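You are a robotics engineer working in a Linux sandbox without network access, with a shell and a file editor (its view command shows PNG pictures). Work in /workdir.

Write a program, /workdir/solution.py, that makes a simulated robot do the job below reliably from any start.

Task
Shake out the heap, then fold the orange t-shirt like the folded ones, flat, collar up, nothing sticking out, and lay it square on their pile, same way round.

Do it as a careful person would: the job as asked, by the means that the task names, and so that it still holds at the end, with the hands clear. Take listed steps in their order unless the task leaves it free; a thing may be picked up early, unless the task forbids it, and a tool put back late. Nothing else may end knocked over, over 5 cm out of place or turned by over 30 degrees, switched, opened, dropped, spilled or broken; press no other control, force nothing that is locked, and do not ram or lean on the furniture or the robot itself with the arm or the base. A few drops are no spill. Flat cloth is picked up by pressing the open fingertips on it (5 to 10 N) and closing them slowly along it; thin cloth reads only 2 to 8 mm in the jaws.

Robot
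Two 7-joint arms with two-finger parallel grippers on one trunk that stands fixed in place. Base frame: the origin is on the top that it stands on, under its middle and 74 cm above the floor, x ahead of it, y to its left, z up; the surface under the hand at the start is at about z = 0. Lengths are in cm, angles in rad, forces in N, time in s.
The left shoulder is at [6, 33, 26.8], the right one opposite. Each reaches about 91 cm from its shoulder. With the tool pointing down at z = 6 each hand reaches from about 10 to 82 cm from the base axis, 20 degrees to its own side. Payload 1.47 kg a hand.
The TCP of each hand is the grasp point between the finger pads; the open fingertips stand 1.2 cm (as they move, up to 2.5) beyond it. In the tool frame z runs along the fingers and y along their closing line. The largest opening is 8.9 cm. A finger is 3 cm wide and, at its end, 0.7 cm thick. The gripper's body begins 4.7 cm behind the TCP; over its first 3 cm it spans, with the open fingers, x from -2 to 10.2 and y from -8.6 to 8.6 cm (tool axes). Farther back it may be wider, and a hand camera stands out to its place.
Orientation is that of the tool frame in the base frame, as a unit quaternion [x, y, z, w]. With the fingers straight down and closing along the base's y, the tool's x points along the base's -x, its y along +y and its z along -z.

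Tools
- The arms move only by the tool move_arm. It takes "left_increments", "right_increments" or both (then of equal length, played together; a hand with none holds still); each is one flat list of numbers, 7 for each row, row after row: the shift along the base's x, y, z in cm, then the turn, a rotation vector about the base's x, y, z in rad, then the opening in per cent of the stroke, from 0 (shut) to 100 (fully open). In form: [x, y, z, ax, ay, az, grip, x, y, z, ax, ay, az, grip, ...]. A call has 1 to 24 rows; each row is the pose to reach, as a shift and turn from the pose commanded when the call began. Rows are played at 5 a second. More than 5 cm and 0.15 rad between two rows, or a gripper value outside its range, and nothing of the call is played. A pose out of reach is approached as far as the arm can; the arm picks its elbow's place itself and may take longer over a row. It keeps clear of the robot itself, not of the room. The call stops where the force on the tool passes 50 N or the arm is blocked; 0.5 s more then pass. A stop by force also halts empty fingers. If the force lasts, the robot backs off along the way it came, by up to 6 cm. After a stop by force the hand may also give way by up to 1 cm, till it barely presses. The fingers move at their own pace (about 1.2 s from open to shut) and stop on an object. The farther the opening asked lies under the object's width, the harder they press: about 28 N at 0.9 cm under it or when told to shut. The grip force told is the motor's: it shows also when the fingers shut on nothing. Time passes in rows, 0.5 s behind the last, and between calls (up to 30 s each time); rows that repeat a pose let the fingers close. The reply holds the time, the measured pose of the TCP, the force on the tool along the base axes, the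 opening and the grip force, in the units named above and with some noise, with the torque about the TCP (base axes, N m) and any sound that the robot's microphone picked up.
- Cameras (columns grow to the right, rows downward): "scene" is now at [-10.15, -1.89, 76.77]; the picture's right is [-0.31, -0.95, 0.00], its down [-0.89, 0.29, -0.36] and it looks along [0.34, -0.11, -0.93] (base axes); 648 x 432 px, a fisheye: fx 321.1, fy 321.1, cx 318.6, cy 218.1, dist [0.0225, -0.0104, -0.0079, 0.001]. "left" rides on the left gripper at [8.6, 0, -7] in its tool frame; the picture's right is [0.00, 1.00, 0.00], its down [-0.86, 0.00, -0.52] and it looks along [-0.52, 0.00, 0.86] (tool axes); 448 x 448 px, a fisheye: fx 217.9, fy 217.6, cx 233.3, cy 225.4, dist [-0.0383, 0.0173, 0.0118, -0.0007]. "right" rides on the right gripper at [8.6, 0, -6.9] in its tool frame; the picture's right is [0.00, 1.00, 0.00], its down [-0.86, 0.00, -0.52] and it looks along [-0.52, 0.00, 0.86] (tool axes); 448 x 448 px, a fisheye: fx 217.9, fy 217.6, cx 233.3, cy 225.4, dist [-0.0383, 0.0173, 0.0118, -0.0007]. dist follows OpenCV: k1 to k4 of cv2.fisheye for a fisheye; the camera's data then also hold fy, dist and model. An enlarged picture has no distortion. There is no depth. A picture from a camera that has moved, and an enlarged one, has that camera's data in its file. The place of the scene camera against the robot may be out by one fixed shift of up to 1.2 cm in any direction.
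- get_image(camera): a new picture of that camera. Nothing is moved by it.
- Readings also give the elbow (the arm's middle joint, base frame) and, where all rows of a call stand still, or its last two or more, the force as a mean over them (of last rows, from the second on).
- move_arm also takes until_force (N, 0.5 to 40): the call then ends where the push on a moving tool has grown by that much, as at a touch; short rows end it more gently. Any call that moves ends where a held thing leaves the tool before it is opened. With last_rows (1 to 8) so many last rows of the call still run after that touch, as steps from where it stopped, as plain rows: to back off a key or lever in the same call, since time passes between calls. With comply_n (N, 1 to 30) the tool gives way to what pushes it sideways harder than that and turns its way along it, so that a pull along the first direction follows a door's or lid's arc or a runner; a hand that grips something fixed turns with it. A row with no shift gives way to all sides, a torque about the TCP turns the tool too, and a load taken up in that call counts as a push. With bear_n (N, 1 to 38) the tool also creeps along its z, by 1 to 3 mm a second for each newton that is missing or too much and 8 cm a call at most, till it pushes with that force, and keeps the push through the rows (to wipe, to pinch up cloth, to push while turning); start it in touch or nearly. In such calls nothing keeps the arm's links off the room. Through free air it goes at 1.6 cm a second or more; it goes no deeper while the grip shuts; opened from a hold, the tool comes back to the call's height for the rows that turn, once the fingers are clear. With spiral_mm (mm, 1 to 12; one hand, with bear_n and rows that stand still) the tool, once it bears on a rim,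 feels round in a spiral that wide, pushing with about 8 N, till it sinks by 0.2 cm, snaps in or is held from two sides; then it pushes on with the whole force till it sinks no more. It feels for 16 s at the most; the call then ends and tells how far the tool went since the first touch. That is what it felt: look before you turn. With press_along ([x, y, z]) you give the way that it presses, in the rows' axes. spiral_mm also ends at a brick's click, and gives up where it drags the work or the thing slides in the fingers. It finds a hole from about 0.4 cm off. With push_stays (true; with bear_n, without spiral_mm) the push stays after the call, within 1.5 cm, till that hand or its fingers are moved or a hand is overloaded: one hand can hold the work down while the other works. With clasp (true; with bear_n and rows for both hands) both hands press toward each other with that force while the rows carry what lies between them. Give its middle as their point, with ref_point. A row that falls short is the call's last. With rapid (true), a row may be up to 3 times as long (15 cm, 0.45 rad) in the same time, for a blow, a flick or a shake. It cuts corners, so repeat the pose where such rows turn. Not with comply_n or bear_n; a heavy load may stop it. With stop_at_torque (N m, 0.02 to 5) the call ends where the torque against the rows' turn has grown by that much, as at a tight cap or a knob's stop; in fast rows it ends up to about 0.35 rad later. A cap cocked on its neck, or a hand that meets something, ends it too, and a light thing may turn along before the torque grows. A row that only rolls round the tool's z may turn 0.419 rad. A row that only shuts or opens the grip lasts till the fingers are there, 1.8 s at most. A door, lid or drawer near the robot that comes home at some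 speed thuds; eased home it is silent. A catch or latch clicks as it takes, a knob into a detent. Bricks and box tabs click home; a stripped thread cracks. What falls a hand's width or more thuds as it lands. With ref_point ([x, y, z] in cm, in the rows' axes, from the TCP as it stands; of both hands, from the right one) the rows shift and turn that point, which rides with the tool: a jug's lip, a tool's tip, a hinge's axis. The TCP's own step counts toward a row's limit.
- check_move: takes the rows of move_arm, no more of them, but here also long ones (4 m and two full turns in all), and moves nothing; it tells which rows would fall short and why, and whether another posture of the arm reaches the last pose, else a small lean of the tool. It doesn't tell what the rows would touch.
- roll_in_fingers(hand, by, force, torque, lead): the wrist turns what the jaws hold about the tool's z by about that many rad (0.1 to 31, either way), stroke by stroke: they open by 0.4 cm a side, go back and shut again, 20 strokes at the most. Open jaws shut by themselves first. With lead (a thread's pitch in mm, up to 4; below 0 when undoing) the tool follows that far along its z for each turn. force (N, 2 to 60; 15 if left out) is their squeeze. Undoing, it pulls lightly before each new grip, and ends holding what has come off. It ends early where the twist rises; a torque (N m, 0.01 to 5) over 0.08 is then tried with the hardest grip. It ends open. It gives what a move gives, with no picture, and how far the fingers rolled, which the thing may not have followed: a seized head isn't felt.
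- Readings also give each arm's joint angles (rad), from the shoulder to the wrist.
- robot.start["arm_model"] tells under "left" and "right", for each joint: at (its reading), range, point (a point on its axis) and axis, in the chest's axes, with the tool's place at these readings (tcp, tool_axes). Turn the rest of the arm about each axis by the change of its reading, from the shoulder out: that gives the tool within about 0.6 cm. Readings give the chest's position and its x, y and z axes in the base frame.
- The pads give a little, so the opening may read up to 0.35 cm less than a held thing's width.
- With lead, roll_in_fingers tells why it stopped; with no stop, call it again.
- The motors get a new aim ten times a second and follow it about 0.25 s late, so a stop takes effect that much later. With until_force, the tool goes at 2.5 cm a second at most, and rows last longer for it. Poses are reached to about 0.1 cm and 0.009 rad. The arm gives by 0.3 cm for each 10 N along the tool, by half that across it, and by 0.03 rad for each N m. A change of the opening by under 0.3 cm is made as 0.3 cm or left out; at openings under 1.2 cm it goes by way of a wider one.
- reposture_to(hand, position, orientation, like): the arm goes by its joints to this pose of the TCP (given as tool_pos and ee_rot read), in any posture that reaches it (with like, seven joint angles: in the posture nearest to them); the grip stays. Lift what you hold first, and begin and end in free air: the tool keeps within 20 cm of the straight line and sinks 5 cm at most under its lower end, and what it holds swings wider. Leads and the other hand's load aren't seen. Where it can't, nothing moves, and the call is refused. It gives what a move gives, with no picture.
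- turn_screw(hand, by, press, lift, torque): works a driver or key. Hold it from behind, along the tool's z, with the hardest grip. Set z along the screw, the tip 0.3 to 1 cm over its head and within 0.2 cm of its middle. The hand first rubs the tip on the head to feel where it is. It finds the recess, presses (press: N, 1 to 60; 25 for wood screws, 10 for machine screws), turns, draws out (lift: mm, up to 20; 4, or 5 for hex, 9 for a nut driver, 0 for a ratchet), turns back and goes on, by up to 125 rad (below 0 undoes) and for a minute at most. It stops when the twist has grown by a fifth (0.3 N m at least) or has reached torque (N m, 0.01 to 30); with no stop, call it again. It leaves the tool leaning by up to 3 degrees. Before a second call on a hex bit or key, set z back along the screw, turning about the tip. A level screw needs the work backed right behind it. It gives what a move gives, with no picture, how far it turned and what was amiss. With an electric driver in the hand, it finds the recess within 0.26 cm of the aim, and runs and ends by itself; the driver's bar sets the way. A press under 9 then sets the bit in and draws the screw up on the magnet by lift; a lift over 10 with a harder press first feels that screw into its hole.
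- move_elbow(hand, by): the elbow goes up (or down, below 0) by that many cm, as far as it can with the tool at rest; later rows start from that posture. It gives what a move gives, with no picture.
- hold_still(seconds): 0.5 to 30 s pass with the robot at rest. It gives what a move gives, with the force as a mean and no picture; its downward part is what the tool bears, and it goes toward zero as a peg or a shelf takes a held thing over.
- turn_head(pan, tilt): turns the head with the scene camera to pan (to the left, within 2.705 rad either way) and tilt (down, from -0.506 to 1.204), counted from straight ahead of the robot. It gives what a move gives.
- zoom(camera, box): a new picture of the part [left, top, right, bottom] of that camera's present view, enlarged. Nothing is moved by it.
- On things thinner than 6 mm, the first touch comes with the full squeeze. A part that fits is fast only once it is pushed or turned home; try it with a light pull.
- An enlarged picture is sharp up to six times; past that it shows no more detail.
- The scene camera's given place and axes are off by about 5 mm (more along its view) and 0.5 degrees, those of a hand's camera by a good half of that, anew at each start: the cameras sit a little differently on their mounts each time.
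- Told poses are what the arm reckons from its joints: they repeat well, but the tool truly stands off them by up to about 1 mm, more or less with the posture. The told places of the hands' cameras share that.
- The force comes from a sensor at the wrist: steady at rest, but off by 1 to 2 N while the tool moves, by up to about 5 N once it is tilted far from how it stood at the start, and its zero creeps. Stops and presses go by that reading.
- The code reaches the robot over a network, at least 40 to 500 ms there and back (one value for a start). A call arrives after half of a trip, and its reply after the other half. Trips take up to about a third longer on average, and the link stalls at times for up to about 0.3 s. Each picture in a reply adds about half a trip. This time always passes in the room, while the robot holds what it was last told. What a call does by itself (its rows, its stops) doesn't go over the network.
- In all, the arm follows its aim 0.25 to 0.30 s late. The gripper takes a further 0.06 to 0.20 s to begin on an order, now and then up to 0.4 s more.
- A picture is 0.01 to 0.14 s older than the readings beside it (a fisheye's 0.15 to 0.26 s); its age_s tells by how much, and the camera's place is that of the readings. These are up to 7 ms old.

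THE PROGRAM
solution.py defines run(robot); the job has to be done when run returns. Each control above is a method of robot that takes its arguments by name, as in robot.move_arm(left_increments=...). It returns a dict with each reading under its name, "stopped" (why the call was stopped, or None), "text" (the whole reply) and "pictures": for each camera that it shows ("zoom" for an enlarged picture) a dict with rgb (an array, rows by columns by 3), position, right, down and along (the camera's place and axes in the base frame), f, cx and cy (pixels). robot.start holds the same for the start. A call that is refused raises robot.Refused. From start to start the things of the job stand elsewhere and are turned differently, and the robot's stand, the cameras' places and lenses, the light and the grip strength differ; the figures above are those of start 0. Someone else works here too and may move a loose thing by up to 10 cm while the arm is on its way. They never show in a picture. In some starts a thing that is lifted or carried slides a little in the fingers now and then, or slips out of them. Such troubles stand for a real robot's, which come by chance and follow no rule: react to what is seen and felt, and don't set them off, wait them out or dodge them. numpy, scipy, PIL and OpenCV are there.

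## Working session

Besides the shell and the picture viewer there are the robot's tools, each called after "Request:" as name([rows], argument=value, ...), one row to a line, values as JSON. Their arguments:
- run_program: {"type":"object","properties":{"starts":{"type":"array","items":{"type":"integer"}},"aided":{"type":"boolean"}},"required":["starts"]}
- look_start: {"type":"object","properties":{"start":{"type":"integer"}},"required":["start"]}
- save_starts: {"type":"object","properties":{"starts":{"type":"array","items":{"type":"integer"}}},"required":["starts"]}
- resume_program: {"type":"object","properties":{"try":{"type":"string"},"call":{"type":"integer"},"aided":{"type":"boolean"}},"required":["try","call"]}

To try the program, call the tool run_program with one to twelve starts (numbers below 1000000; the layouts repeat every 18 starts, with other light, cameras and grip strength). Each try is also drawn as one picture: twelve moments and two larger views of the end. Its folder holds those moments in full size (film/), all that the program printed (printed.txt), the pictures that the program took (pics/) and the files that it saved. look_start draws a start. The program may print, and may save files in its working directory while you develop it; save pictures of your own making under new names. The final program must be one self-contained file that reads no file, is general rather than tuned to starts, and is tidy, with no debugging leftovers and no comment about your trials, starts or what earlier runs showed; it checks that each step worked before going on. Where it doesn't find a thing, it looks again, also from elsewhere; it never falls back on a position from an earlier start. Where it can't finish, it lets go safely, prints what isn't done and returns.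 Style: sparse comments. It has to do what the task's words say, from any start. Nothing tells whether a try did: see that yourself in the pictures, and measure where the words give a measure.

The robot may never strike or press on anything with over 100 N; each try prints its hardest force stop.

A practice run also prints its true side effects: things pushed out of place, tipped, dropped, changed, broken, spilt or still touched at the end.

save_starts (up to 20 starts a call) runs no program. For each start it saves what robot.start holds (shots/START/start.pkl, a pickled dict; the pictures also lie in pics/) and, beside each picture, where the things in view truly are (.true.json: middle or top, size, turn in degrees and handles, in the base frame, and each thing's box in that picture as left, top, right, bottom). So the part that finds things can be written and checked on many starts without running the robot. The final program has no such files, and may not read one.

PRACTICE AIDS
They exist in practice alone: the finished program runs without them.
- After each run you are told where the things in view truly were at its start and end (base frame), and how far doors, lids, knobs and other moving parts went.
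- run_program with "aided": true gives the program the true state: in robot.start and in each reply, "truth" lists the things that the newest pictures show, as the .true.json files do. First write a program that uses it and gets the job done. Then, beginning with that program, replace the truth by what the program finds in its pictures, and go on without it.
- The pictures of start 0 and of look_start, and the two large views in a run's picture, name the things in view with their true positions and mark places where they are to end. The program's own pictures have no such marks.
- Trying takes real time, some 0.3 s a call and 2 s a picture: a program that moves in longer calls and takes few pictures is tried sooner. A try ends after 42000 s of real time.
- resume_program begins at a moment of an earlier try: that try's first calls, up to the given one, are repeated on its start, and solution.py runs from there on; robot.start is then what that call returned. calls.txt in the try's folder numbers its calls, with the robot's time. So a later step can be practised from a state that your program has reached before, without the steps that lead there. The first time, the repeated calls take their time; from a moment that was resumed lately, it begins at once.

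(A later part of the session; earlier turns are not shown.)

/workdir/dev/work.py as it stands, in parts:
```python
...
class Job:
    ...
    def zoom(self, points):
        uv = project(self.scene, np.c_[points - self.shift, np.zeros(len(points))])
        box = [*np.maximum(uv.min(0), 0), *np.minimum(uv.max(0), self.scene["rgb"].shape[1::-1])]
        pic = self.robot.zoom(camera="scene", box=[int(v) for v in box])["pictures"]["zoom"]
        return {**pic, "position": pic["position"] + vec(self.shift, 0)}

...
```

```bash
cd /workdir && ls runs | tail -14 && for s in 334 348 352 361 ; do echo == $s; grep -n -E "carry:|spread:|stroke:|let_go:|stack|pile|depth|packet" runs/020_start$s/log.txt | tail -24 | cut -c1-260; done
```

```text
019_start320
019_start321
020_start325
020_start328
020_start330
020_start334
020_start343
020_start346
020_start348
020_start352
020_start361
020_start364
020_start366
020_start370
== 334
100:#75 spread:move_arm t=148.2 (+3.3, real 104/4660) | l [29.0, 45.9, 30.4] F[0, 0, 0] o4.41 g0 j3=-0.3 | r [37.9, -46.1, 7.4] F[0, 0, 0] o4.41 g0 j3=-0.6  
119:#89 spread:move_arm t=173.4 (+3.4, real 83/5391) | l [50.4, 14.3, 6.1] F[1, 0, 0] o4.41 g0 j3=0.2 | r [52.2, -25.1, 6.2] F[0, 0, 0] o4.41 g0 j3=-0.1  
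138:#103 spread:move_arm t=199.7 (+2.6, real 73/6141) | l [58.8, 16.8, 6.2] F[1, 0, 0] o4.41 g0 j3=0.1 | r [56.6, -30.6, 6.1] F[-1, 0, 0] o4.48 g0 j3=0.1  
157:#117 spread:move_arm t=228.3 (+2.4, real 80/6944) | l [60.6, 9.0, 6.1] F[1, 0, 0] o4.44 g0 j3=0.1 | r [60.6, -21.8, 6.2] F[0, 0, 0] o4.41 g0 j3=-0.0  
176:#131 spread:move_arm t=257.2 (+3.5, real 86/7662) | l [12.4, 8.3, 6.2] F[1, 0, 0] o4.44 g0 j3=0.5 | r [12.8, -21.0, 6.2] F[0, 0, 0] o4.41 g0 j3=-0.7  
189:#141 spread:move_arm t=277.5 (+2.6, real 64/8027) | l [21.9, -2.6, 6.8] F[1, 0, 0] o4.48 g0 j3=1.0 | r [54.4, 4.8, 6.6] F[0, 0, 0] o4.44 g0 j3=0.7  
201:#150 spread:move_arm t=293.6 (+2.8, real 59/8328) | l [55.2, -2.4, 6.6] F[1, 0, 0] o4.41 g0 j3=0.4 | r [26.1, 1.8, 7.5] F[0, 0, 0] o4.41 g0 j3=1.9  
214:#160 spread:move_arm t=318.9 (+2.4, real 70/8896) | l [54.6, 6.6, 8.2] F[1, 0, 0] o8.68 g0 j3=1.8 | r [55.4, -8.8, 8.0] F[0, 0, 0] o8.71 g0 j3=0.3  
218:packet [45.5 -1.6] -3.1 [21.6 23.1] bulge 1.7 dent 0.4 spot [0.8 4.4] D 15.9
226:#169 spread:move_arm t=339.9 (+2.0, real 44/9343) | l [29.1, 46.0, 30.6] F[1, 0, 0] o4.44 g0 j3=0.3 | r [54.5, -8.2, 6.9] F[0, 0, 0] o4.41 g0 j3=0.5  
230:packet [43.6 -7. ] -0.26 [21.3 24.8] bulge 0.8 dent 0.6 spot [0.2 6.1] D 18.5
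231:depth 6.6
241:#180 spread:move_arm t=364.4 (+3.1, real 108/10082) | l [32.7, 43.6, 16.0] F[1, 0, 0] o8.71 g0 j3=0.7 | r [31.1, 26.6, 16.2] F[0, 0, 0] o8.71 g0 j3=2.4  
242:#181 stroke:move_arm t=368.4 (+4.0, real 60/10142) | l [31.6, 43.8, 8.6] F[1, 0, 1] o0.24 g0 j3=0.9 | r [30.0, 26.9, 9.1] F[0, 0, 0] o0.24 g0 j3=2.6  
243:#182 stroke:move_arm t=369.8 (+1.4, real 52/10194) | l [31.6, 43.8, 8.3] F[1, 0, 1] o0.24 g0 j3=0.9 | r [30.1, 27.0, 8.6] F[0, 0, 1] o0.24 g0 j3=2.6  
244:#183 stroke:move_arm t=371.0 (+1.2, real 43/10236) | l [29.6, 43.9, 8.0] F[1, 0, 1] o0.24 g0 j3=0.9 | r [28.3, 27.3, 8.3] F[0, 0, 0] o0.24 g0 j3=2.6  
245:#184 stroke:move_arm t=371.8 (+0.8, real 30/10266) | l [29.6, 43.9, 12.0] F[1, 0, 1] o0.24 g0 j3=0.8 | r [28.1, 27.2, 12.3] F[0, 0, 0] o0.24 g0 j3=2.6  
251:on pile [-1.2 -1.5] 0.08 beyond [1.5 2.3]
252:packet [38.  36.2] -0.0 [21.2 24.4] bulge 1.2 dent 0.9 spot [0.3 3.3] D 15.5
266:#201 spread:move_arm t=405.5 (+2.4, real 65/10860) | l [38.0, -23.0, 7.5] F[1, 0, 0] o4.41 g0 j3=1.9 | r [29.0, -46.0, 30.5] F[0, 0, 0] o4.44 g0 j3=-0.0  
282:#213 spread:move_arm t=430.5 (+2.2, real 44/11358) | l [29.1, 46.0, 30.6] F[1, 0, 0] o4.41 g0 j3=0.3 | r [38.0, -46.1, 7.5] F[0, 0, 0] o4.48 g0 j3=0.0  
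301:#227 spread:move_arm t=460.5 (+3.4, real 79/12060) | l [50.0, 14.3, 6.0] F[1, 0, 0] o4.48 g0 j3=2.0 | r [52.3, -23.6, 6.2] F[0, 0, 0] o4.41 g0 j3=0.3  
321:#242 spread:move_arm t=489.5 (+2.4, real 55/12634) | l [56.6, 19.1, 6.2] F[1, 0, 0] o4.41 g0 j3=0.5 | r [53.6, -44.7, 6.2] F[0, 0, 1] o4.44 g0 j3=0.2  
340:#256 spread:move_arm t=515.8 (+2.8, real 58/13119) | l [60.2, 8.5, 6.1] F[1, 0, 0] o4.44 g0 j3=0.2 | r [53.8, -27.1, 6.1] F[0, 0, 0] o4.44 g0 j3=0.5  
== 348
100:#75 spread:move_arm t=139.8 (+2.2, real 84/4317) | l [29.1, 46.0, 30.4] F[0, 0, 0] o4.35 g0 j3=0.1 | r [38.1, -51.9, 7.6] F[0, 0, 0] o4.4 g0 j3=-0.5  
119:#89 spread:move_arm t=171.5 (+2.6, real 86/5289) | l [50.8, 14.0, 6.1] F[0, -1, 0] o4.35 g0 j3=2.1 | r [52.7, -44.8, 6.2] F[1, 0, 0] o4.44 g0 j3=-0.1  
138:#103 spread:move_arm t=201.8 (+2.6, real 67/6101) | l [55.6, 14.1, 6.2] F[0, 0, 0] o4.4 g0 j3=2.1 | r [61.9, -39.9, 6.2] F[0, 0, 0] o4.4 g0 j3=-0.5  
157:#117 spread:move_arm t=232.1 (+2.4, real 83/6976) | l [62.0, 9.9, 6.2] F[0, 0, 0] o4.4 g0 j3=0.7 | r [61.9, -30.9, 6.1] F[0, 0, 0] o4.4 g0 j3=-0.5  
177:#132 spread:move_arm t=265.5 (+2.5, real 72/7875) | l [61.2, 7.4, 6.2] F[0, 0, 0] o4.48 g0 j3=0.5 | r [55.2, -39.6, 6.2] F[0, 0, 0] o4.44 g0 j3=0.1  
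196:#146 spread:move_arm t=293.0 (+2.8, real 60/8483) | l [61.8, 8.6, 6.2] F[0, 0, 0] o4.44 g0 j3=0.4 | r [61.8, -27.0, 6.1] F[0, 0, 1] o4.44 g0 j3=-0.2  
215:#160 spread:move_arm t=326.8 (+3.1, real 58/9226) | l [19.9, 19.3, 6.2] F[0, 0, 0] o4.44 g0 j3=0.4 | r [10.2, -10.6, 6.2] F[0, 0, 0] o4.4 g0 j3=0.4  
235:#175 spread:move_arm t=356.3 (+3.3, real 44/9751) | l [66.5, 7.0, 6.2] F[0, 0, 0] o4.44 g0 j3=0.1 | r [54.8, -28.4, 6.2] F[0, 0, 0] o4.44 g0 j3=0.4  
247:#184 spread:move_arm t=373.2 (+2.6, real 53/10013) | l [47.9, -9.0, 6.8] F[0, 0, 0] o4.44 g0 j3=0.3 | r [22.6, 5.8, 6.6] F[0, 0, 1] o4.44 g0 j3=1.7  
259:#193 spread:move_arm t=393.0 (+2.6, real 55/10417) | l [21.6, 0.2, 6.7] F[0, 0, 0] o4.44 g0 j3=0.9 | r [48.7, -2.0, 7.3] F[0, 0, 1] o4.35 g0 j3=0.5  
271:#202 spread:move_arm t=411.4 (+2.2, real 46/10723) | l [22.9, 10.1, 8.0] F[0, 0, 0] o8.76 g0 j3=0.4 | r [18.2, -5.2, 8.2] F[0, 0, 0] o8.68 g0 j3=0.8  
277:packet [31.2 -0.5] -0.31 [21.5 23.4] bulge 0.5 dent 0.2 spot [-0.5  4.9] D 16.6
284:#212 spread:move_arm t=428.3 (+2.0, real 40/10916) | l [29.0, 46.0, 30.5] F[0, 0, 0] o4.44 g0 j3=-0.0 | r [54.2, -6.1, 6.6] F[0, 0, 0] o4.44 g0 j3=0.5  
288:packet [43.4 -4.1] -0.27 [21.2 24.2] bulge 0.4 dent 0.2 spot [-0.3  5.6] D 17.7
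289:depth 6.1
299:#223 spread:move_arm t=454.8 (+7.4, real 234/11668) | l [39.6, 37.6, 15.9] F[0, 0, 0] o8.72 g0 j3=0.7 | r [39.7, 20.1, 16.4] F[0, 0, 0] o8.68 g0 j3=2.6  
300:#224 stroke:move_arm t=458.2 (+3.4, real 26/11694) | l [38.8, 37.5, 8.6] F[0, 0, 0] o0.28 g0 j3=0.9 | r [38.9, 20.1, 8.9] F[0, 0, 1] o0.15 g0 j3=2.7  
301:#225 stroke:move_arm t=459.6 (+1.4, real 41/11735) | l [38.7, 37.5, 8.3] F[0, 0, 1] o0.28 g0 j3=0.9 | r [38.9, 20.2, 8.6] F[0, 0, 1] o0.15 g0 j3=2.7  
302:#226 stroke:move_arm t=460.9 (+1.3, real 38/11773) | l [36.8, 37.5, 8.0] F[0, 0, 1] o0.28 g0 j3=0.9 | r [37.0, 20.3, 8.3] F[1, 0, 0] o0.15 g0 j3=2.7  
303:#227 stroke:move_arm t=461.7 (+0.8, real 24/11797) | l [36.8, 37.5, 12.0] F[0, 0, 1] o0.28 g0 j3=0.8 | r [36.9, 20.3, 12.2] F[0, 0, 0] o0.15 g0 j3=2.6  
309:on pile [-1.  -1.7] 0.11 beyond [1.2 2.5]
310:packet [45.7 30.2] 0.12 [20.9 24.4] bulge 0.9 dent 1.0 spot [-0.6  3.1] D 15.3
324:#244 spread:move_arm t=493.0 (+2.3, real 77/12544) | l [37.9, -23.0, 7.5] F[0, 0, 1] o4.44 g0 j3=2.3 | r [29.0, -46.0, 30.5] F[0, 0, 1] o4.44 g0 j3=-0.0  
340:#256 spread:move_arm t=515.4 (+2.3, real 49/13001) | l [29.0, 46.0, 30.5] F[0, 0, 1] o4.44 g0 j3=0.1 | r [38.0, -51.8, 7.4] F[0, 0, 0] o4.44 g0 j3=-0.2  
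== 352
170:#128 stroke:move_arm t=249.8 (+1.4, real 65/7714) | l [31.2, 43.7, 8.2] F[0, 0, 1] o0.32 g0 j3=0.6 | r [29.5, 27.0, 8.6] F[0, 0, 0] o0.36 g0 j3=2.6  
171:#129 stroke:move_arm t=251.8 (+2.0, real 78/7792) | l [29.2, 43.9, 8.0] F[1, 0, 0] o0.15 g0 j3=0.6 | r [27.6, 27.4, 8.2] F[0, 0, 0] o0.36 g0 j3=2.6  
172:#130 stroke:move_arm t=252.8 (+1.0, real 38/7830) | l [29.2, 43.9, 12.0] F[0, 0, 0] o0.2 g0 j3=0.5 | r [27.6, 27.3, 12.3] F[0, 0, 0] o0.36 g0 j3=2.5  
178:on pile [-0.7 -0.2] 0.13 beyond [0.7 0.5]
179:packet [38.9 35.5] 0.03 [20.7 22.3] bulge 1.1 dent 0.4 spot [0.5 5.3] D 16.4
193:#147 spread:move_arm t=286.0 (+2.3, real 77/9047) | l [38.0, -23.0, 7.5] F[0, 0, 0] o4.4 g0 j3=2.2 | r [29.0, -46.0, 30.5] F[0, 0, 0] o4.44 g0 j3=-0.0  
209:#159 spread:move_arm t=313.8 (+2.3, real 47/9682) | l [29.1, 45.9, 30.5] F[0, 0, 0] o4.4 g0 j3=0.1 | r [38.0, -46.2, 7.6] F[0, 0, 0] o4.35 g0 j3=0.1  
228:#173 spread:move_arm t=339.6 (+3.3, real 105/10238) | l [59.2, 18.0, 6.1] F[1, 0, 0] o4.35 g0 j3=0.6 | r [57.5, -42.0, 6.2] F[0, 0, 0] o4.44 g0 j3=0.3  
247:#187 spread:move_arm t=368.8 (+2.7, real 56/10814) | l [59.9, 11.2, 6.2] F[0, 0, 0] o4.49 g0 j3=0.7 | r [55.3, -41.0, 6.2] F[0, 0, 0] o4.44 g0 j3=0.3  
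266:#201 spread:move_arm t=396.1 (+2.5, real 46/11286) | l [11.1, 17.7, 6.1] F[0, 0, 0] o4.44 g0 j3=0.5 | r [7.3, -13.9, 6.2] F[0, 0, 0] o4.4 g0 j3=0.6  
278:#210 spread:move_arm t=412.4 (+2.4, real 54/11526) | l [45.8, -2.6, 6.7] F[0, 0, 0] o4.4 g0 j3=0.2 | r [18.2, 5.4, 6.6] F[0, 0, 0] o4.44 g0 j3=1.2  
290:#219 spread:move_arm t=428.8 (+2.5, real 56/11803) | l [16.5, -0.2, 6.7] F[0, 0, 0] o4.44 g0 j3=0.9 | r [43.8, 2.0, 7.6] F[0, 0, 0] o4.44 g0 j3=0.2  
302:#228 spread:move_arm t=448.8 (+2.5, real 77/12276) | l [14.4, 8.9, 7.9] F[0, 0, 0] o8.69 g0 j3=0.6 | r [13.6, -6.4, 8.2] F[0, 0, 0] o8.76 g0 j3=0.7  
308:packet [23.5  0.2] -0.03 [21.4 24.5] bulge 1.2 dent 0.4 spot [1.  6.1] D 18.4
315:#238 spread:move_arm t=469.9 (+2.1, real 50/12599) | l [29.0, 46.0, 30.5] F[0, 0, 0] o4.44 g0 j3=-0.0 | r [52.3, -6.1, 6.8] F[0, 0, 0] o4.49 g0 j3=0.5  
319:packet [41.4 -3. ] -0.28 [21.  25.2] bulge 0.7 dent 0.4 spot [0.9 6.8] D 19.4
320:depth 6.4
330:#249 spread:move_arm t=492.6 (+2.9, real 53/13208) | l [32.1, 43.5, 16.0] F[1, 0, 0] o8.76 g0 j3=0.5 | r [30.2, 26.9, 16.3] F[0, 0, 0] o8.76 g0 j3=2.4  
331:#250 stroke:move_arm t=496.5 (+3.9, real 32/13239) | l [31.2, 43.5, 8.6] F[1, 0, 0] o0.15 g0 j3=0.7 | r [29.5, 27.0, 8.9] F[0, 0, 0] o0.36 g0 j3=2.6  
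332:#251 stroke:move_arm t=498.0 (+1.5, real 33/13272) | l [31.2, 43.5, 8.2] F[0, 0, 0] o0.15 g0 j3=0.7 | r [29.6, 27.1, 8.5] F[0, 0, 0] o0.2 g0 j3=2.6  
333:#252 stroke:move_arm t=499.2 (+1.2, real 29/13301) | l [29.3, 43.8, 7.8] F[1, 0, 0] o0.15 g0 j3=0.6 | r [27.7, 27.4, 8.1] F[0, 0, 0] o0.2 g0 j3=2.6  
334:#253 stroke:move_arm t=500.1 (+0.9, real 20/13321) | l [29.4, 43.8, 11.8] F[1, 0, 0] o0.15 g0 j3=0.6 | r [27.7, 27.4, 12.1] F[0, 0, 0] o0.2 g0 j3=2.5  
340:on pile [-0.3 -0.5] 0.0 beyond [0.5 0.6]
341:packet [38.5 35.2] -0.1 [20.4 23. ] bulge 0.7 dent 0.5 spot [1.  5.4] D 16.9
== 361
12:pile [43.32444331 39.68938638] 85.02775945477092 [20.54945294 22.72507154] 4.053788743449953 shift [0.78842709 0.40780829] table 61.337883615641324 66.57085998578538 -58.105891594658296
27:#21 spread:move_arm t=36.0 (+2.5, real 81/1039) | l [29.1, 45.9, 30.5] F[0, 0, 0] o4.44 g0 j3=-0.0 | r [38.0, -45.0, 7.5] F[0, 0, 0] o4.44 g0 j3=-0.0  
46:#35 spread:move_arm t=63.4 (+3.6, real 156/1919) | l [54.7, 22.5, 6.1] F[0, 0, 0] o4.48 g0 j3=0.1 | r [60.5, -27.1, 6.1] F[0, 0, 0] o4.44 g0 j3=0.3  
65:#49 spread:move_arm t=93.8 (+3.7, real 131/2764) | l [60.4, 13.0, 6.1] F[0, 0, 0] o4.44 g0 j3=-0.0 | r [60.6, -19.2, 6.2] F[0, 0, 0] o4.4 g0 j3=-0.0  
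84:#63 spread:move_arm t=122.6 (+2.5, real 70/3515) | l [9.5, 15.1, 6.2] F[0, 0, 0] o4.44 g0 j3=0.5 | r [9.5, -14.4, 6.2] F[0, 0, 0] o4.44 g0 j3=0.5  
103:#77 spread:move_arm t=151.1 (+2.5, real 77/4294) | l [57.6, 20.6, 6.2] F[0, 0, 0] o4.44 g0 j3=-0.1 | r [57.6, -19.8, 6.2] F[0, 0, 0] o4.48 g0 j3=-0.1  
115:#86 spread:move_arm t=172.7 (+2.5, real 76/4816) | l [43.3, -2.4, 6.7] F[0, 0, 0] o4.4 g0 j3=0.2 | r [19.2, 5.1, 6.8] F[0, 0, 0] o4.48 g0 j3=1.1  
128:#96 spread:move_arm t=194.4 (+2.7, real 92/5342) | l [17.2, -0.8, 6.6] F[0, -1, 0] o4.48 g0 j3=1.5 | r [44.6, 5.4, 7.3] F[0, 0, 0] o4.48 g0 j3=0.2  
140:#105 spread:move_arm t=214.9 (+2.5, real 106/5942) | l [17.2, 9.1, 8.1] F[0, 0, 0] o8.68 g0 j3=0.7 | r [16.8, -6.2, 8.0] F[0, 0, 0] o8.68 g0 j3=0.5  
146:packet [27.2  1.4] -0.08 [21.5 24. ] bulge 0.8 dent 0.7 spot [0.4 5.8] D 17.8
153:#115 spread:move_arm t=235.8 (+2.3, real 62/6294) | l [29.0, 46.0, 30.5] F[0, 0, 0] o4.4 g0 j3=-0.0 | r [54.6, -5.0, 6.6] F[0, 0, 0] o4.44 g0 j3=0.5  
157:packet [43.2 -0.8] -0.39 [21.  24.6] bulge 0.6 dent 0.5 spot [-0.1  6.1] D 18.4
158:depth 6.2
168:#126 spread:move_arm t=260.3 (+2.9, real 116/7390) | l [36.3, 48.4, 16.2] F[0, -1, 0] o8.72 g0 j3=0.3 | r [34.9, 31.6, 16.6] F[0, 0, 0] o8.68 g0 j3=2.5  
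169:#127 stroke:move_arm t=264.3 (+4.0, real 58/7448) | l [35.4, 48.4, 8.9] F[0, 0, 0] o0.24 g0 j3=0.4 | r [33.9, 31.7, 9.2] F[0, 0, 0] o0.24 g0 j3=2.7  
170:#128 stroke:move_arm t=265.8 (+1.5, real 74/7521) | l [35.4, 48.4, 8.4] F[0, 0, 0] o0.24 g0 j3=0.4 | r [34.0, 31.9, 8.7] F[0, 0, 0] o0.2 g0 j3=2.7  
171:#129 stroke:move_arm t=267.1 (+1.3, real 67/7589) | l [33.5, 48.5, 8.0] F[0, 0, 0] o0.24 g0 j3=0.4 | r [32.1, 32.2, 8.4] F[0, 0, 0] o0.24 g0 j3=2.6  
172:#130 stroke:move_arm t=268.1 (+1.0, real 49/7638) | l [33.5, 48.6, 12.0] F[0, 0, 0] o0.24 g0 j3=0.4 | r [32.1, 32.2, 12.4] F[0, 0, 0] o0.2 g0 j3=2.6  
178:on pile [0.1 0.2] 0.11 beyond [0.4 0.4]
179:packet [43.5 39.5] 0.02 [21.  22.4] bulge 1.0 dent 0.6 spot [0.3 4.5] D 15.7
```

```bash
cd /workdir && for d in runs/018_* runs/019_* runs/020_*; do echo "$d $(grep -m1 '^P ' $d/log.txt | cut -c1-70) | $(grep -A1 'on pile' $d/log.txt | tr '\n' ' ' | cut -c1-250)"; done; cat dev/fin2.py
```

```text
runs/018_start253 P {} | on pile [-0.2 -0.3] 0.04 beyond [0.5 0.4] packet [42.9 39.8] -0.06 [21.2 22.7] bulge 0.6 dent 0.5 spot [-0.3  4.8] D 16.2 
runs/018_start256 P {} | 
runs/018_start258 P {} | on pile [-0.   0.4] -0.03 beyond [0.6 1. ] packet [47.3 29.2] -0.02 [21.7 21.4] bulge 0.8 dent 0.3 spot [0.  4.5] D 15.1 
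runs/018_start262 P {} | on pile [-0.5 -0.3] 0.03 beyond [0.8 0.6] packet [38.8 35.9] -0.05 [21.4 22.3] bulge 0.7 dent 0.5 spot [0.9 5.5] D 16.6 
runs/018_start271 P {} | on pile [-1.5  0.1] 0.03 beyond [2.2 0.6] packet [43.4 41.5] -0.08 [22.2 21.9] bulge 1.4 dent 0.3 spot [-1.6  3.2] D 14.2 
runs/018_start274 P {} | on pile [-0.7 -0.3] 0.03 beyond [1.3 0.4] packet [37.4 44.6] -0.01 [21.6 23. ] bulge 1.1 dent 0.7 spot [1.1 4.3] D 15.8 
runs/018_start276 P {} | on pile [-0.1 -0.8] 0.05 beyond [0.2 1. ] packet [46.4 29.2] 0.05 [20.8 23.3] bulge 1.1 dent 0.5 spot [-1.5  4.3] D 15.9 
runs/018_start280 P {} | on pile [-0.4 -0.2] -0.02 beyond [1.4 0.4] packet [39.3 35.7] -0.1 [22.5 22.6] bulge 0.8 dent 0.6 spot [1.3 4.9] D 16.2 
runs/018_start289 P {} | on pile [-0.6  0.7] -0.0 beyond [0.7 0.8] packet [44.1 40.3] -0.09 [20.8 22.8] bulge 0.7 dent 0.5 spot [-1.5  2.7] D 14.1 
runs/018_start292 P {} | 
runs/018_start294 P {} | 
runs/018_start298 P {} | on pile [-0.4  0.2] -0.04 beyond [1.  0.8] packet [39.8 35.4] -0.14 [21.8 21.7] bulge 1.2 dent 0.4 spot [-0.5  3.1] D 14.0 
runs/019_start306 P {'crease': 24.1, 'smooth': [{'z': 1.7, 'start': 7.5, 'stop': -2}, {' | 
runs/019_start308 P {'crease': 23.2, 'smooth': [{'z': 1.2, 'start': 7.5, 'stop': -2}, {' | on pile [-0.5  0.4] 0.0 beyond [0.7 0.4] packet [44.1 40.5] -0.28 [20.1 22.4] bulge 0.9 dent 0.3 spot [-0.1  2.5] D 13.7 -- on pile [-0.9 -2.6] 3.12 beyond [1.  4.1] packet [41.3 41.7] 2.84 [20.3 25.6] bulge 0.9 dent 1.2 spot [0.2 3.2] D 16.0 -- on p
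runs/019_start309 P {'crease': 24.1, 'smooth': [{'bear': 3, 'start': 2.5, 'stop': 0.3},  | on pile [-0.8  0.3] 0.05 beyond [0.9 0.5] packet [47.1 40. ] -0.17 [20.2 23.2] bulge 0.9 dent 0.4 spot [-0.1  3.7] D 15.3 -- on pile [-0.8  0. ] 0.05 beyond [0.9 0.4] packet [46.9 40. ] -0.17 [20.3 23.5] bulge 0.6 dent 0.5 spot [-0.1  3.5] D 15.2 -- 
runs/019_start311 P {'crease': 23.2, 'smooth': [{'bear': 2, 'start': 4, 'stop': 1.5}, {' | on pile [-0.8  0.8] -0.02 beyond [0.8 1.1] packet [48.1 40.9] -0.02 [20.7 22. ] bulge 0.8 dent 0.3 spot [-0.3  1.7] D 12.7 -- on pile [-0.8 -0. ] -0.03 beyond [0.9 0.1] packet [47.3 41. ] -0.02 [20.8 22.5] bulge 0.8 dent 0.6 spot [-0.3  1.3] D 12.5 -
runs/019_start313 P {'crease': 24.8, 'smooth': [{'z': 1.2, 'start': 7.5, 'stop': -2}, {' | on pile [0.  0.3] 0.01 beyond [0.4 0.5] packet [46.2 39. ] 0.14 [20.  23.2] bulge 1.1 dent 0.3 spot [-0.1  4.2] D 15.8 -- on pile [-0.9 -1.6] -3.1 beyond [0.9 2.3] packet [44.2 39.6] -2.97 [20.7 24.3] bulge 1.2 dent 1.1 spot [1.  1.4] D 13.5 -- on pi
runs/019_start314 P {'crease': 24.1, 'tilt': (0, -0.25), 'smooth': [{'z': 1.7, 'start':  | on pile [-0.7  0. ] -0.01 beyond [0.8 0. ] packet [42.1 39.6] -0.06 [20.4 22.8] bulge 0.9 dent 0.5 spot [-0.  3.] D 14.3 -- on pile [-1.2 -1.9] 1.57 beyond [3.3 2.7] packet [40.2 40.2] -4.76 [24.7 21.3] bulge 1.2 dent 1.1 spot [-1.3  1. ] D 11.6 -- o
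runs/019_start315 P {'crease': 24.8, 'tilt': (0, -0.25), 'smooth': [{'bear': 3, 'start': | on pile [-0.4 -0.5] -0.0 beyond [0.4 0.6] packet [45.8 39.4] -0.34 [20.3 22.6] bulge 1.5 dent 0.4 spot [0.1 4. ] D 15.3 -- on pile [-0.4 -0.7] -0.0 beyond [0.4 0.8] packet [45.7 39.5] -0.34 [20.4 23. ] bulge 1.2 dent 0.6 spot [0.  4.1] D 15.6 -- on p
runs/019_start317 P {'crease': 24.1, 'end_z': 3.0, 'smooth': [{'z': 1.2, 'start': 7.5, ' | on pile [-0.5 -0.1] -0.01 beyond [0.6 0.1] packet [47.9 37.6] -0.07 [20.5 22.8] bulge 0.8 dent 0.3 spot [-0.   3.1] D 14.5 -- on pile [-1.2 -1.9] -3.09 beyond [1.4 2.8] packet [46.1 38.4] -3.15 [21.1 24.6] bulge 1.0 dent 1.0 spot [0.9 1.6] D 13.9 -- 
runs/019_start318 P {'crease': 24.8, 'end_z': 3.0, 'tilt': (0, -0.25), 'smooth': [{'z':  | on pile [-0.2 -1. ] -0.04 beyond [0.5 1.5] packet [45.8 37.3] -0.09 [20.  23.6] bulge 1.3 dent 0.6 spot [-0.   4.5] D 16.3 -- on pile [-0.8 -1.7] 1.59 beyond [2.8 2.9] packet [45.2 37.9] -4.74 [24.5 20.3] bulge 0.9 dent 0.9 spot [-0.5  0.6] D 10.7 --
runs/019_start319 P {'crease': 24.1, 'end_z': 1.2, 'smooth': [{'bear': 2, 'start': 4, 's | on pile [-0.2  0.2] 0.03 beyond [0.5 0.3] packet [47.1 40.4] -0.13 [19.8 23. ] bulge 0.8 dent 0.3 spot [0.5 3.8] D 15.3 -- on pile [-0.1 -0.4] 0.05 beyond [0.3 0.7] packet [46.5 40.3] -0.11 [20.  23.4] bulge 0.8 dent 0.6 spot [0.3 3.3] D 15.0 -- on p
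runs/019_start320 P {'crease': 23.2, 'tilt': (0, -0.25), 'smooth': [{'z': 1.7, 'start':  | on pile [-0.4  0.6] -0.04 beyond [0.5 1. ] packet [46.  40.4] -0.33 [20.5 22. ] bulge 0.7 dent 0.4 spot [-0.3  2.5] D 13.6 -- on pile [-0.6 -2. ] -3.13 beyond [0.8 3. ] packet [43.5 41.4] 2.86 [20.4 24.7] bulge 1.0 dent 1.1 spot [0.8 1.7] D 14.0 -- o
runs/019_start321 P {'crease': 24.8, 'smooth': [{'bear': 3, 'start': 2.5, 'stop': 0.3},  | on pile [-0.3 -0.4] -0.03 beyond [0.5 0.4] packet [46.8 38.2] 0.06 [20.2 22.7] bulge 0.9 dent 0.4 spot [-0.4  4. ] D 15.4 -- on pile [-0.3 -0.5] -0.03 beyond [0.5 0.6] packet [46.7 38.3] 0.06 [20.3 23. ] bulge 0.7 dent 0.6 spot [-0.3  4. ] D 15.5 -- 
runs/020_start325 P {} | on pile [-0.5 -0.3] -0.02 beyond [1.  0.4] packet [43.  40.4] -0.12 [21.4 22.6] bulge 0.8 dent 0.5 spot [0.1 4.7] D 16.0 
runs/020_start328 P {} | 
runs/020_start330 P {} | on pile [-0.4 -0.2] 0.09 beyond [0.6 0.2] packet [46.6 29.7] 0.1 [20.9 22.7] bulge 0.9 dent 0.5 spot [0.1 4.3] D 15.6 
runs/020_start334 P {} | on pile [-1.2 -1.5] 0.08 beyond [1.5 2.3] packet [38.  36.2] -0.0 [21.2 24.4] bulge 1.2 dent 0.9 spot [0.3 3.3] D 15.5 
runs/020_start343 P {} | on pile [-0.6 -0.7] -0.02 beyond [0.6 0.8] packet [42.1 40.7] -0.11 [20.5 23.2] bulge 0.9 dent 0.7 spot [0.  4.7] D 16.3 
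runs/020_start346 P {} | on pile [-0.5 -0.6] -0.04 beyond [0.8 0.7] packet [36.7 44.7] -0.1 [21.5 22.9] bulge 0.9 dent 0.5 spot [1.1 4.6] D 16.0 
runs/020_start348 P {} | on pile [-1.  -1.7] 0.11 beyond [1.2 2.5] packet [45.7 30.2] 0.12 [20.9 24.4] bulge 0.9 dent 1.0 spot [-0.6  3.1] D 15.3 
runs/020_start352 P {} | on pile [-0.7 -0.2] 0.13 beyond [0.7 0.5] packet [38.9 35.5] 0.03 [20.7 22.3] bulge 1.1 dent 0.4 spot [0.5 5.3] D 16.4 -- on pile [-0.3 -0.5] 0.0 beyond [0.5 0.6] packet [38.5 35.2] -0.1 [20.4 23. ] bulge 0.7 dent 0.5 spot [1.  5.4] D 16.9 
runs/020_start361 P {} | on pile [0.1 0.2] 0.11 beyond [0.4 0.4] packet [43.5 39.5] 0.02 [21.  22.4] bulge 1.0 dent 0.6 spot [0.3 4.5] D 15.7 
runs/020_start364 P {} | on pile [-0.2  0.6] 0.06 beyond [1.1 0.8] packet [38.2 44.5] 0.01 [22.5 22.4] bulge 1.4 dent 0.7 spot [-1.   5.2] D 16.4 
runs/020_start366 P {} | 
runs/020_start370 P {} | on pile [-0.8  0.4] -0.0 beyond [0.8 0.7] packet [39.6 35.9] -0.09 [20.7 22.3] bulge 0.8 dent 0.5 spot [-0.   4.8] D 15.9 
"""fin2.py ROUND starts [W]: each check of the stack (top view) with the pile's true box"""
import sys,json,glob,cv2,re,numpy as np,ast
sys.path.insert(0,'/workdir'); import solution as S
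def load(f):
    p=json.load(open(f[:-4]+'.json')); p['rgb']=cv2.imread(f)[...,::-1].copy(); return p
cells=[]; W=int(sys.argv[3]) if len(sys.argv)>3 else 400
for s in sys.argv[2].split(','):
    d=glob.glob(f'/workdir/runs/{int(sys.argv[1]):03d}_*start{s}')[0]
    th=json.load(open(f'/workdir/shots/{int(s)%18}/pics/000_scene.true.json'))['things']
    F=S.Frame(th[1]['centre'][:2],np.radians(th[1]['yaw']-90))
    files=[f for f in sorted(glob.glob(d+'/pics/*.png')) if '/000_' not in f]; k=0
    for l in open(d+'/log.txt'):
        if l[0]=='#' and re.search(r':(get_image|zoom) ',l): k+=1
        elif l.startswith('on pile'):
            p=load(files[k-1])
            a,b=np.meshgrid(np.linspace(-17,17,W),np.linspace(17,-17,W))
            uv=S.project(p,np.dstack([F.at(a,b),np.full(a.shape,5.4)])).astype(np.float32)
            im=cv2.remap(p['rgb'],uv[...,0],uv[...,1],cv2.INTER_CUBIC)[...,::-1].copy()
            px=lambda ab:np.int32((np.array(ab)*[1,-1]+17)*W/34)
            cv2.rectangle(im,px((-10.75,-12.2)),px((10.75,12.2)),(0,255,0),1)
            cv2.putText(im,s,(4,14),0,0.5,(255,255,0),1); cells.append(im)
        elif l.startswith('end ['):
            t=ast.literal_eval(l[4:])[0]; q=F.of(np.array(t['own_corners'])[:,:2])
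            for i,v in enumerate(q): cv2.circle(im,px(v),4,(0,255,255) if i<2 else (255,0,255),-1)
            print(s,'centre',F.of(np.array(t['centre'][:2])).round(1),'corners',F.of(np.array(t['corners'])[:,:2]).round(1).tolist(),'neck',F.of(np.array(t['neck'][:2])).round(1),'top',t['top_z'],t['lies_open'])
n=min(len(cells),2000//W); cells+=[cells[0]*0]*(-len(cells)%n)
cv2.imwrite('/workdir/pics/m.png',np.vstack([np.hstack(cells[i:i+n]) for i in range(0,len(cells),n)]))
```

```bash
cd /workdir && for d in runs/019_* runs/020_*; do echo "$d $(grep -E '^(end|left) ' $d/log.txt | tail -1 | cut -c1-900)"; done | head -8; ls runs/020_start334 | head -40
```

```text
runs/019_start306 left [{'name': 'orange t-shirt', 'centre': [41.6, -5.9, 0.5], 'corners': [[12.1, -13.2, 0.2], [59.7, -20.0, 1.0], [58.5, 14.9, 1.1], [23.9, 13.6, 1.3]], 'top_z': 2.5, 'own_corners': [[12.1, -13.2, 0.2], [24.9, 12.6, 0.2], [55.2, 13.8, 1.6], [39.4, -19.0, 0.7]], 'lies_open': 0.82, 'neck': [60.5, -13.3, 0.2]}, {'name': 'folded orange t-shirt', 'centre': [45.2, 37.6, 3.1], 'size': [21.5, 24.4, 2.1], 'yaw': 78.0, 'tilt': 0, 'foot_top_z': [2.1, 4.1]}, {'name': 'folded orange t-shirt', 'centre': [44.5, 39.0, 1.0], 'size': [21.5, 24.4, 2.1], 'yaw': 75.0, 'tilt': 0, 'foot_top_z': [-0.2, 2.2]}]
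runs/019_start308 end [{'name': 'orange t-shirt', 'centre': [37.6, 42.8, 4.8], 'corners': [[45.4, 30.5, 7.0], [50.7, 50.1, 5.2], [29.9, 53.7, 2.0], [25.7, 35.8, 2.2]], 'top_z': 7.6, 'own_corners': [[28.7, 40.6, 2.1], [31.8, 47.6, 2.5], [33.5, 48.1, 5.1], [34.9, 48.6, 6.0]], 'lies_open': 0.25, 'neck': [30.9, 43.7, 0.1]}, {'name': 'folded orange t-shirt', 'centre': [43.9, 39.9, 3.1], 'size': [21.5, 24.4, 2.1], 'yaw': 76.0, 'tilt': 0, 'foot_top_z': [2.1, 4.1]}, {'name': 'folded orange t-shirt', 'centre': [43.1, 41.2, 1.0], 'size': [21.5, 24.4, 2.1], 'yaw': 74.0, 'tilt': 0, 'foot_top_z': [-0.2, 2.2]}]
runs/019_start309 end [{'name': 'orange t-shirt', 'centre': [47.2, 39.9, 5.3], 'corners': [[56.2, 28.0, 6.6], [59.5, 47.9, 6.6], [37.3, 51.5, 4.9], [33.8, 33.1, 5.7]], 'top_z': 7.5, 'own_corners': [[36.1, 37.6, 5.5], [38.2, 45.0, 5.5], [45.1, 41.7, 4.7], [46.2, 45.3, 5.4]], 'lies_open': 0.28, 'neck': [35.2, 42.2, 4.3]}, {'name': 'folded orange t-shirt', 'centre': [46.5, 38.9, 3.1], 'size': [21.5, 24.4, 2.1], 'yaw': 80.0, 'tilt': 0, 'foot_top_z': [2.1, 4.1]}, {'name': 'folded orange t-shirt', 'centre': [45.7, 40.5, 1.0], 'size': [21.5, 24.4, 2.1], 'yaw': 77.0, 'tilt': 0, 'foot_top_z': [-0.2, 2.2]}]
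runs/019_start311 end [{'name': 'orange t-shirt', 'centre': [43.5, 41.8, 5.2], 'corners': [[34.6, 30.5, 3.3], [56.3, 34.4, 7.0], [52.3, 54.0, 5.7], [31.3, 49.0, 2.1]], 'top_z': 8.8, 'own_corners': [[36.5, 35.3, 5.4], [35.7, 43.4, 5.5], [38.6, 40.8, 4.7], [38.8, 45.6, 5.5]], 'lies_open': 0.26, 'neck': [36.6, 40.8, 4.3]}, {'name': 'folded orange t-shirt', 'centre': [47.3, 39.7, 3.1], 'size': [21.5, 24.4, 2.1], 'yaw': 93.0, 'tilt': 0, 'foot_top_z': [2.1, 4.1]}, {'name': 'folded orange t-shirt', 'centre': [46.2, 40.2, 1.0], 'size': [21.5, 24.4, 2.1], 'yaw': 91.0, 'tilt': 0, 'foot_top_z': [-0.2, 2.2]}]
runs/019_start313 end [{'name': 'orange t-shirt', 'centre': [40.7, 39.2, 5.1], 'corners': [[31.8, 27.4, 3.4], [53.3, 31.9, 5.6], [48.5, 51.6, 6.2], [28.1, 44.2, 0.2]], 'top_z': 8.1, 'own_corners': [[32.7, 32.8, 3.3], [31.4, 39.6, 4.0], [36.0, 43.0, 5.1], [36.2, 43.2, 5.8]], 'lies_open': 0.25, 'neck': [32.2, 36.4, 0.6]}, {'name': 'folded orange t-shirt', 'centre': [45.3, 38.7, 3.1], 'size': [21.5, 24.4, 2.1], 'yaw': 100.0, 'tilt': 0, 'foot_top_z': [2.1, 4.1]}, {'name': 'folded orange t-shirt', 'centre': [43.9, 38.6, 1.0], 'size': [21.5, 24.4, 2.1], 'yaw': 97.0, 'tilt': 0, 'foot_top_z': [-0.2, 2.2]}]
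runs/019_start314 end [{'name': 'orange t-shirt', 'centre': [37.1, 40.7, 5.0], 'corners': [[26.2, 30.8, 3.1], [48.5, 31.4, 6.5], [47.1, 51.5, 5.6], [25.5, 47.8, 0.1]], 'top_z': 7.6, 'own_corners': [[28.0, 36.2, 3.8], [28.4, 42.4, 4.0], [33.4, 41.7, 4.6], [33.7, 46.1, 5.5]], 'lies_open': 0.25, 'neck': [28.5, 38.8, 0.6]}, {'name': 'folded orange t-shirt', 'centre': [42.0, 38.6, 3.1], 'size': [21.5, 24.4, 2.1], 'yaw': 90.0, 'tilt': 0, 'foot_top_z': [2.1, 4.1]}, {'name': 'folded orange t-shirt', 'centre': [41.1, 39.5, 1.0], 'size': [21.5, 24.4, 2.1], 'yaw': 87.0, 'tilt': 0, 'foot_top_z': [-0.2, 2.2]}]
runs/019_start315 end [{'name': 'orange t-shirt', 'centre': [41.2, 41.4, 5.0], 'corners': [[48.5, 29.0, 5.9], [53.1, 48.8, 4.5], [32.9, 52.3, 0.1], [29.5, 34.6, 2.2]], 'top_z': 8.5, 'own_corners': [[30.1, 39.5, 1.8], [33.0, 46.8, 1.8], [38.8, 38.3, 4.9], [42.7, 43.5, 5.0]], 'lies_open': 0.25, 'neck': [32.5, 42.8, 0.3]}, {'name': 'folded orange t-shirt', 'centre': [45.9, 38.7, 3.1], 'size': [21.5, 24.4, 2.1], 'yaw': 74.0, 'tilt': 0, 'foot_top_z': [2.1, 4.1]}, {'name': 'folded orange t-shirt', 'centre': [45.2, 39.8, 1.0], 'size': [21.5, 24.4, 2.1], 'yaw': 71.0, 'tilt': 0, 'foot_top_z': [-0.2, 2.2]}]
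runs/019_start317 end [{'name': 'orange t-shirt', 'centre': [43.2, 39.0, 5.1], 'corners': [[32.5, 29.3, 2.4], [54.1, 29.3, 6.4], [53.4, 49.5, 5.3], [31.2, 46.7, 0.3]], 'top_z': 8.7, 'own_corners': [[34.0, 33.8, 4.1], [34.4, 41.7, 4.0], [38.2, 43.1, 5.3], [39.6, 44.2, 5.8]], 'lies_open': 0.26, 'neck': [34.2, 37.9, 0.6]}, {'name': 'folded orange t-shirt', 'centre': [47.6, 37.0, 3.1], 'size': [21.5, 24.4, 2.1], 'yaw': 89.0, 'tilt': 0, 'foot_top_z': [2.1, 4.1]}, {'name': 'folded orange t-shirt', 'centre': [46.7, 37.9, 1.0], 'size': [21.5, 24.4, 2.1], 'yaw': 87.0, 'tilt': 0, 'foot_top_z': [-0.2, 2.2]}]
calls.txt
film
film.png
log.txt
look01.png
look02.png
look03.png
look04.png
look05.png
look06.png
look07.png
look08.png
look09.png
look10.png
look11.png
look12.png
look13.png
look14.png
look15.png
look16.png
look17.png
look18.png
look19.png
look20.png
pics
printed.txt
solution.py
```

View /workdir/start0/pics/000_scene.png

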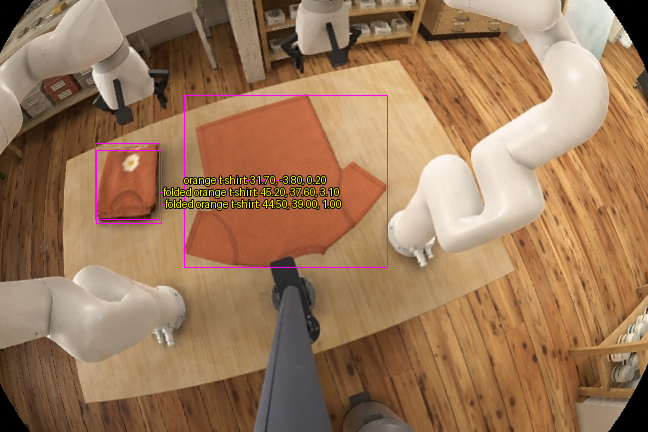

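```bash
cd /workdir && python3 dev/fin2.py 20 325,330,334,343,346,348,352,361,364,370 400; cat dev/story.py; sed -n 1,200p dev/fake.py
```

```text
325 centre [-0.6  0.3] corners [[11.2, 9.8], [-10.3, 11.0], [-10.9, -10.9], [9.6, -10.4]] neck [ -1.4 -11.1] top 8.2 0.27
330 centre [-0.7  0.2] corners [[9.8, -9.7], [8.9, 11.2], [-12.2, 9.8], [-10.4, -11.1]] neck [  1.  -11.1] top 7.8 0.27
343 centre [-0.8  0.2] corners [[10.0, 9.5], [-10.9, 11.1], [-11.0, -10.5], [7.3, -12.0]] neck [ -1.4 -10.7] top 7.6 0.27
346 centre [-0.5 -0.2] corners [[11.1, 9.3], [-10.1, 11.0], [-10.7, -10.8], [8.0, -12.0]] neck [ -0.8 -11.4] top 7.6 0.27
352 centre [-0.4  0.2] corners [[10.0, 10.6], [-10.4, 11.1], [-10.9, -11.2], [9.4, -11.9]] neck [  0.9 -10.8] top 7.5 0.27
361 centre [0.2 0.9] corners [[8.9, -10.1], [10.0, 11.5], [-11.0, 10.5], [-9.7, -10.2]] neck [  1.4 -10.6] top 8.6 0.27
364 centre [-0.6  1.1] corners [[8.5, -8.4], [10.3, 11.2], [-12.3, 11.1], [-10.6, -10.1]] neck [ -0.9 -10.1] top 8.6 0.28
370 centre [-1.   0.8] corners [[9.7, 11.4], [-10.7, 11.5], [-11.3, -9.7], [8.4, -10.9]] neck [-1.7 -9.9] top 7.5 0.26
"""story.py ROUND [starts]: one line per step"""
import sys,glob,re
for d in sorted(glob.glob(f'/workdir/runs/{int(sys.argv[1]):03d}_*start*')):
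    s=d.split('start')[-1]
    if len(sys.argv)>2 and s not in sys.argv[2].split(','): continue
    print('==',s,int(s)%18); cur=''
    for l in open(d+'/log.txt'):
        l=l.rstrip()
        if l.startswith('look '):
            print(cur); m=re.search(r"'lies_open': ([\d.]+)",l); cur=' '.join(l.split()[1:3])+(' o'+m[1] if m else '')
        elif l.startswith('match'):
            m=re.match(r'match (\(.*?\)) \[.*?\] (\S+) hem (\S+) off (\S+) over (\S+) sleeve (\S+) bare (\S+) ease (\S+) warp (.*)',l)
            cur+=f' M{m[1]} t{m[2]} h{m[3][0]} off{m[4]} ov{float(m[5]):.0f} sl{m[6]} b{m[7]} e{m[8]} w{m[9]}' if float(m[4])<0.25 and int(cur.split()[1])>900 else ''
        elif l.startswith('hanging'): cur+=' hang'+l.split()[1]+('P' if float(l.split()[3])>0.025 else '')
        elif l.startswith(('span','RETRY','DONE','TIME','on pile','packet','depth','Trace')): cur+=' | '+l
        elif l.startswith('end'): cur+=' '+re.search(r"'top_z': [\d.]+",l)[0]
    print(cur)
"""Dry run: a stand-in robot that checks row limits and reach, with still pictures."""
import sys, pickle, json, os, importlib.util, numpy as np
from scipy.spatial.transform import Rotation as Rot
K=int(sys.argv[1]); k=K%18; os.makedirs(f'/tmp/dry_start{K}',exist_ok=True)
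s=pickle.load(open(f'/workdir/shots/{k}/start.pkl','rb')); s['truth']=json.load(open(f'/workdir/shots/{k}/pics/000_scene.true.json'))['things']
os.chdir(f'/tmp/dry_start{K}')
spec=importlib.util.spec_from_file_location('sol','/workdir/solution.py'); S=importlib.util.module_from_spec(spec); spec.loader.exec_module(S)
t=s['truth'][0]; c=np.array(t['own_corners'])[:,:2]; FAR=float(sys.argv[2]) if len(sys.argv)>2 else max(c[:2,0].max()+2,58)
SH=S.paint(S.Frame(c[:2].mean(0),S.angle(S.perp(c[0]-c[1]))).at(*S.SHIRT.T)) if t['lies_open']>.9 else np.linalg.norm(S.GRID-t['centre'][:2],axis=-1)<10
class Fake:
    class Refused(Exception): pass
    def __init__(f):
        f.start=s; f.s={a:b for a,b in s.items() if a!='pictures'}; f.s['text']=''
        f.ch={h:S.Chain(s['arm_model'][h],np.array(s['chest position'])) for h in S.HANDS}
    def out(f,**k): return {**f.s,'pictures':{},**k}
    def turn_head(f,**k): return f.out()
    def hold_still(f,**k): return f.out()
    def render(f,pos,right,down,along,fl,n):
        v,u=np.mgrid[:n[0],:n[1]]; u=(u-n[1]/2)/fl; v=(v-n[0]/2)/fl; r=np.hypot(u,v)+1e-9; fish=fl<400; q=np.sin(r)/r if fish else 1+0*r; d=(np.cos(r) if fish else 1+0*r)[...,None]*along+(u*q)[...,None]*right+(v*q)[...,None]*down
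        hit=lambda z:(pos+d*((z-pos[2])/np.minimum(d[...,2],-1e-3))[...,None])[...,:2]
        img=np.zeros((*n,3),np.uint8); img[:]=(120,70,40); p=hit(0)
        img[(p[...,0]<FAR)&(np.abs(p[...,1]-2)<63)]=(170,140,100)
        img[S.sample(SH,p)]=(170,85,55)
        t=s['truth'][1]; F=S.Frame(t['centre'][:2],np.radians(t['yaw']-90))
        for z in (1,2,3.1): img[(np.abs(F.of(hit(z)))<[10.75,12.2]).all(-1)]=(170,85,55)
        img[np.linalg.norm(F.of(hit(4.1))-[0,6],axis=-1)<2.6]=(220,215,200)
        return dict(model='fisheye' if fish else None,dist=[0]*4,rgb=img,position=list(pos),right=list(right),down=list(down),along=list(along),f=fl,cx=n[1]/2,cy=n[0]/2)
    def scene(f,fl,n): return f.render(np.array([-9,0,77.4]),np.array([0,-1.,0]),np.array([-.89,0,-.4555]),np.array([.4555,0,-.89]),fl,n)
    def get_image(f,camera):
        if camera=='scene': return f.out(pictures={camera:f.scene(321,(432,648))})
        R=Rot.from_quat(f.s[camera+'_ee_rot'])
        return f.out(pictures={camera:f.render(f.s[camera+'_tool_pos']+R.apply([8.6,0,-7]),R.apply([0,1,0]),R.apply([-.857,0,-.516]),R.apply([-.516,0,.857]),218,(448,448))})
    def zoom(f,camera,box): return f.out(pictures={'zoom':f.scene(430,(648,648))})
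    def put(f,h,p,r,q):
        q,e=f.ch[h].solve(np.array(p),r,q)
        f.s[h+'_tool_pos']=list(p); f.s[h+'_ee_rot']=list(r.as_quat()); f.s[h+'_joint angles']=list(q); return e
    def reposture_to(f,hand,position,orientation,like):
        f.put(hand,position,Rot.from_quat(orientation),like); return f.out()
    def move_arm(f,rapid=False,**k):
        t=''
        for h in S.HANDS:
            if h+'_increments' not in k: continue
            rows=np.array(k[h+'_increments']).reshape(-1,7); assert len(rows)<=24; rows=rows[:2] if 'until_force' in k else rows
            p0,r0=np.array(f.s[h+'_tool_pos']),Rot.from_quat(f.s[h+'_ee_rot']); pp,pr=np.zeros(3),Rot.identity()
            for i,w in enumerate(rows):
                r=Rot.from_rotvec(w[3:6]); m=3 if rapid else 1
                assert np.linalg.norm(w[:3]-pp)<=5*m and (r*pr.inv()).magnitude()<=0.15*m and 0<=w[6]<=100,(h,i,w)
                pp,pr=w[:3],r
                e=f.put(h,p0+w[:3],r*r0,f.s[h+'_joint angles'])
                if e>0.5: t=f'REACH {h} row {i} err {e:.1f} q {np.round(f.s[h+"_joint angles"],1)}'
            f.s[h+'_opening']=max(0.3,round(w[6]*0.0888,2))
        f.s['clock']+=0.2*len(rows)+0.6
        return f.out(text=t)
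S.run(Fake())
```

```bash
cd /workdir && ls runs/020_start361/film runs/020_start361/pics | tail -50; python3 - <<'E'
import cv2,glob,numpy as np
ims=[]
for s in (361,364,325,352,343,370):
    f=sorted(glob.glob(f'/workdir/runs/020_start{s}/pics/*zoom.png'))[-1]
    im=cv2.resize(cv2.imread(f),(600,600)); cv2.putText(im,str(s),(5,20),0,0.7,(255,255,0),2); ims.append(im)
cv2.imwrite('/workdir/pics/m.png',np.vstack([np.hstack(ims[:3]),np.hstack(ims[3:])]))
E
```

```text
067_zoom.json
067_zoom.png
069_left.json
069_left.png
070_right.json
070_right.png
078_zoom.json
078_zoom.png
083_zoom.json
083_zoom.png
084_zoom.json
084_zoom.png
087_left.json
087_left.png
088_right.json
088_right.png
095_zoom.json
095_zoom.png
100_zoom.json
100_zoom.png
103_left.json
103_left.png
104_right.json
104_right.png
113_zoom.json
113_zoom.png
115_right.json
115_right.png
116_left.json
116_left.png
123_zoom.json
123_zoom.png
126_left.json
126_left.png
127_right.json
127_right.png
136_zoom.json
136_zoom.png
139_right.json
139_right.png
145_zoom.json
145_zoom.png
148_left.json
148_left.png
149_right.json
149_right.png
165_left.json
165_left.png
167_zoom.json
167_zoom.png
```

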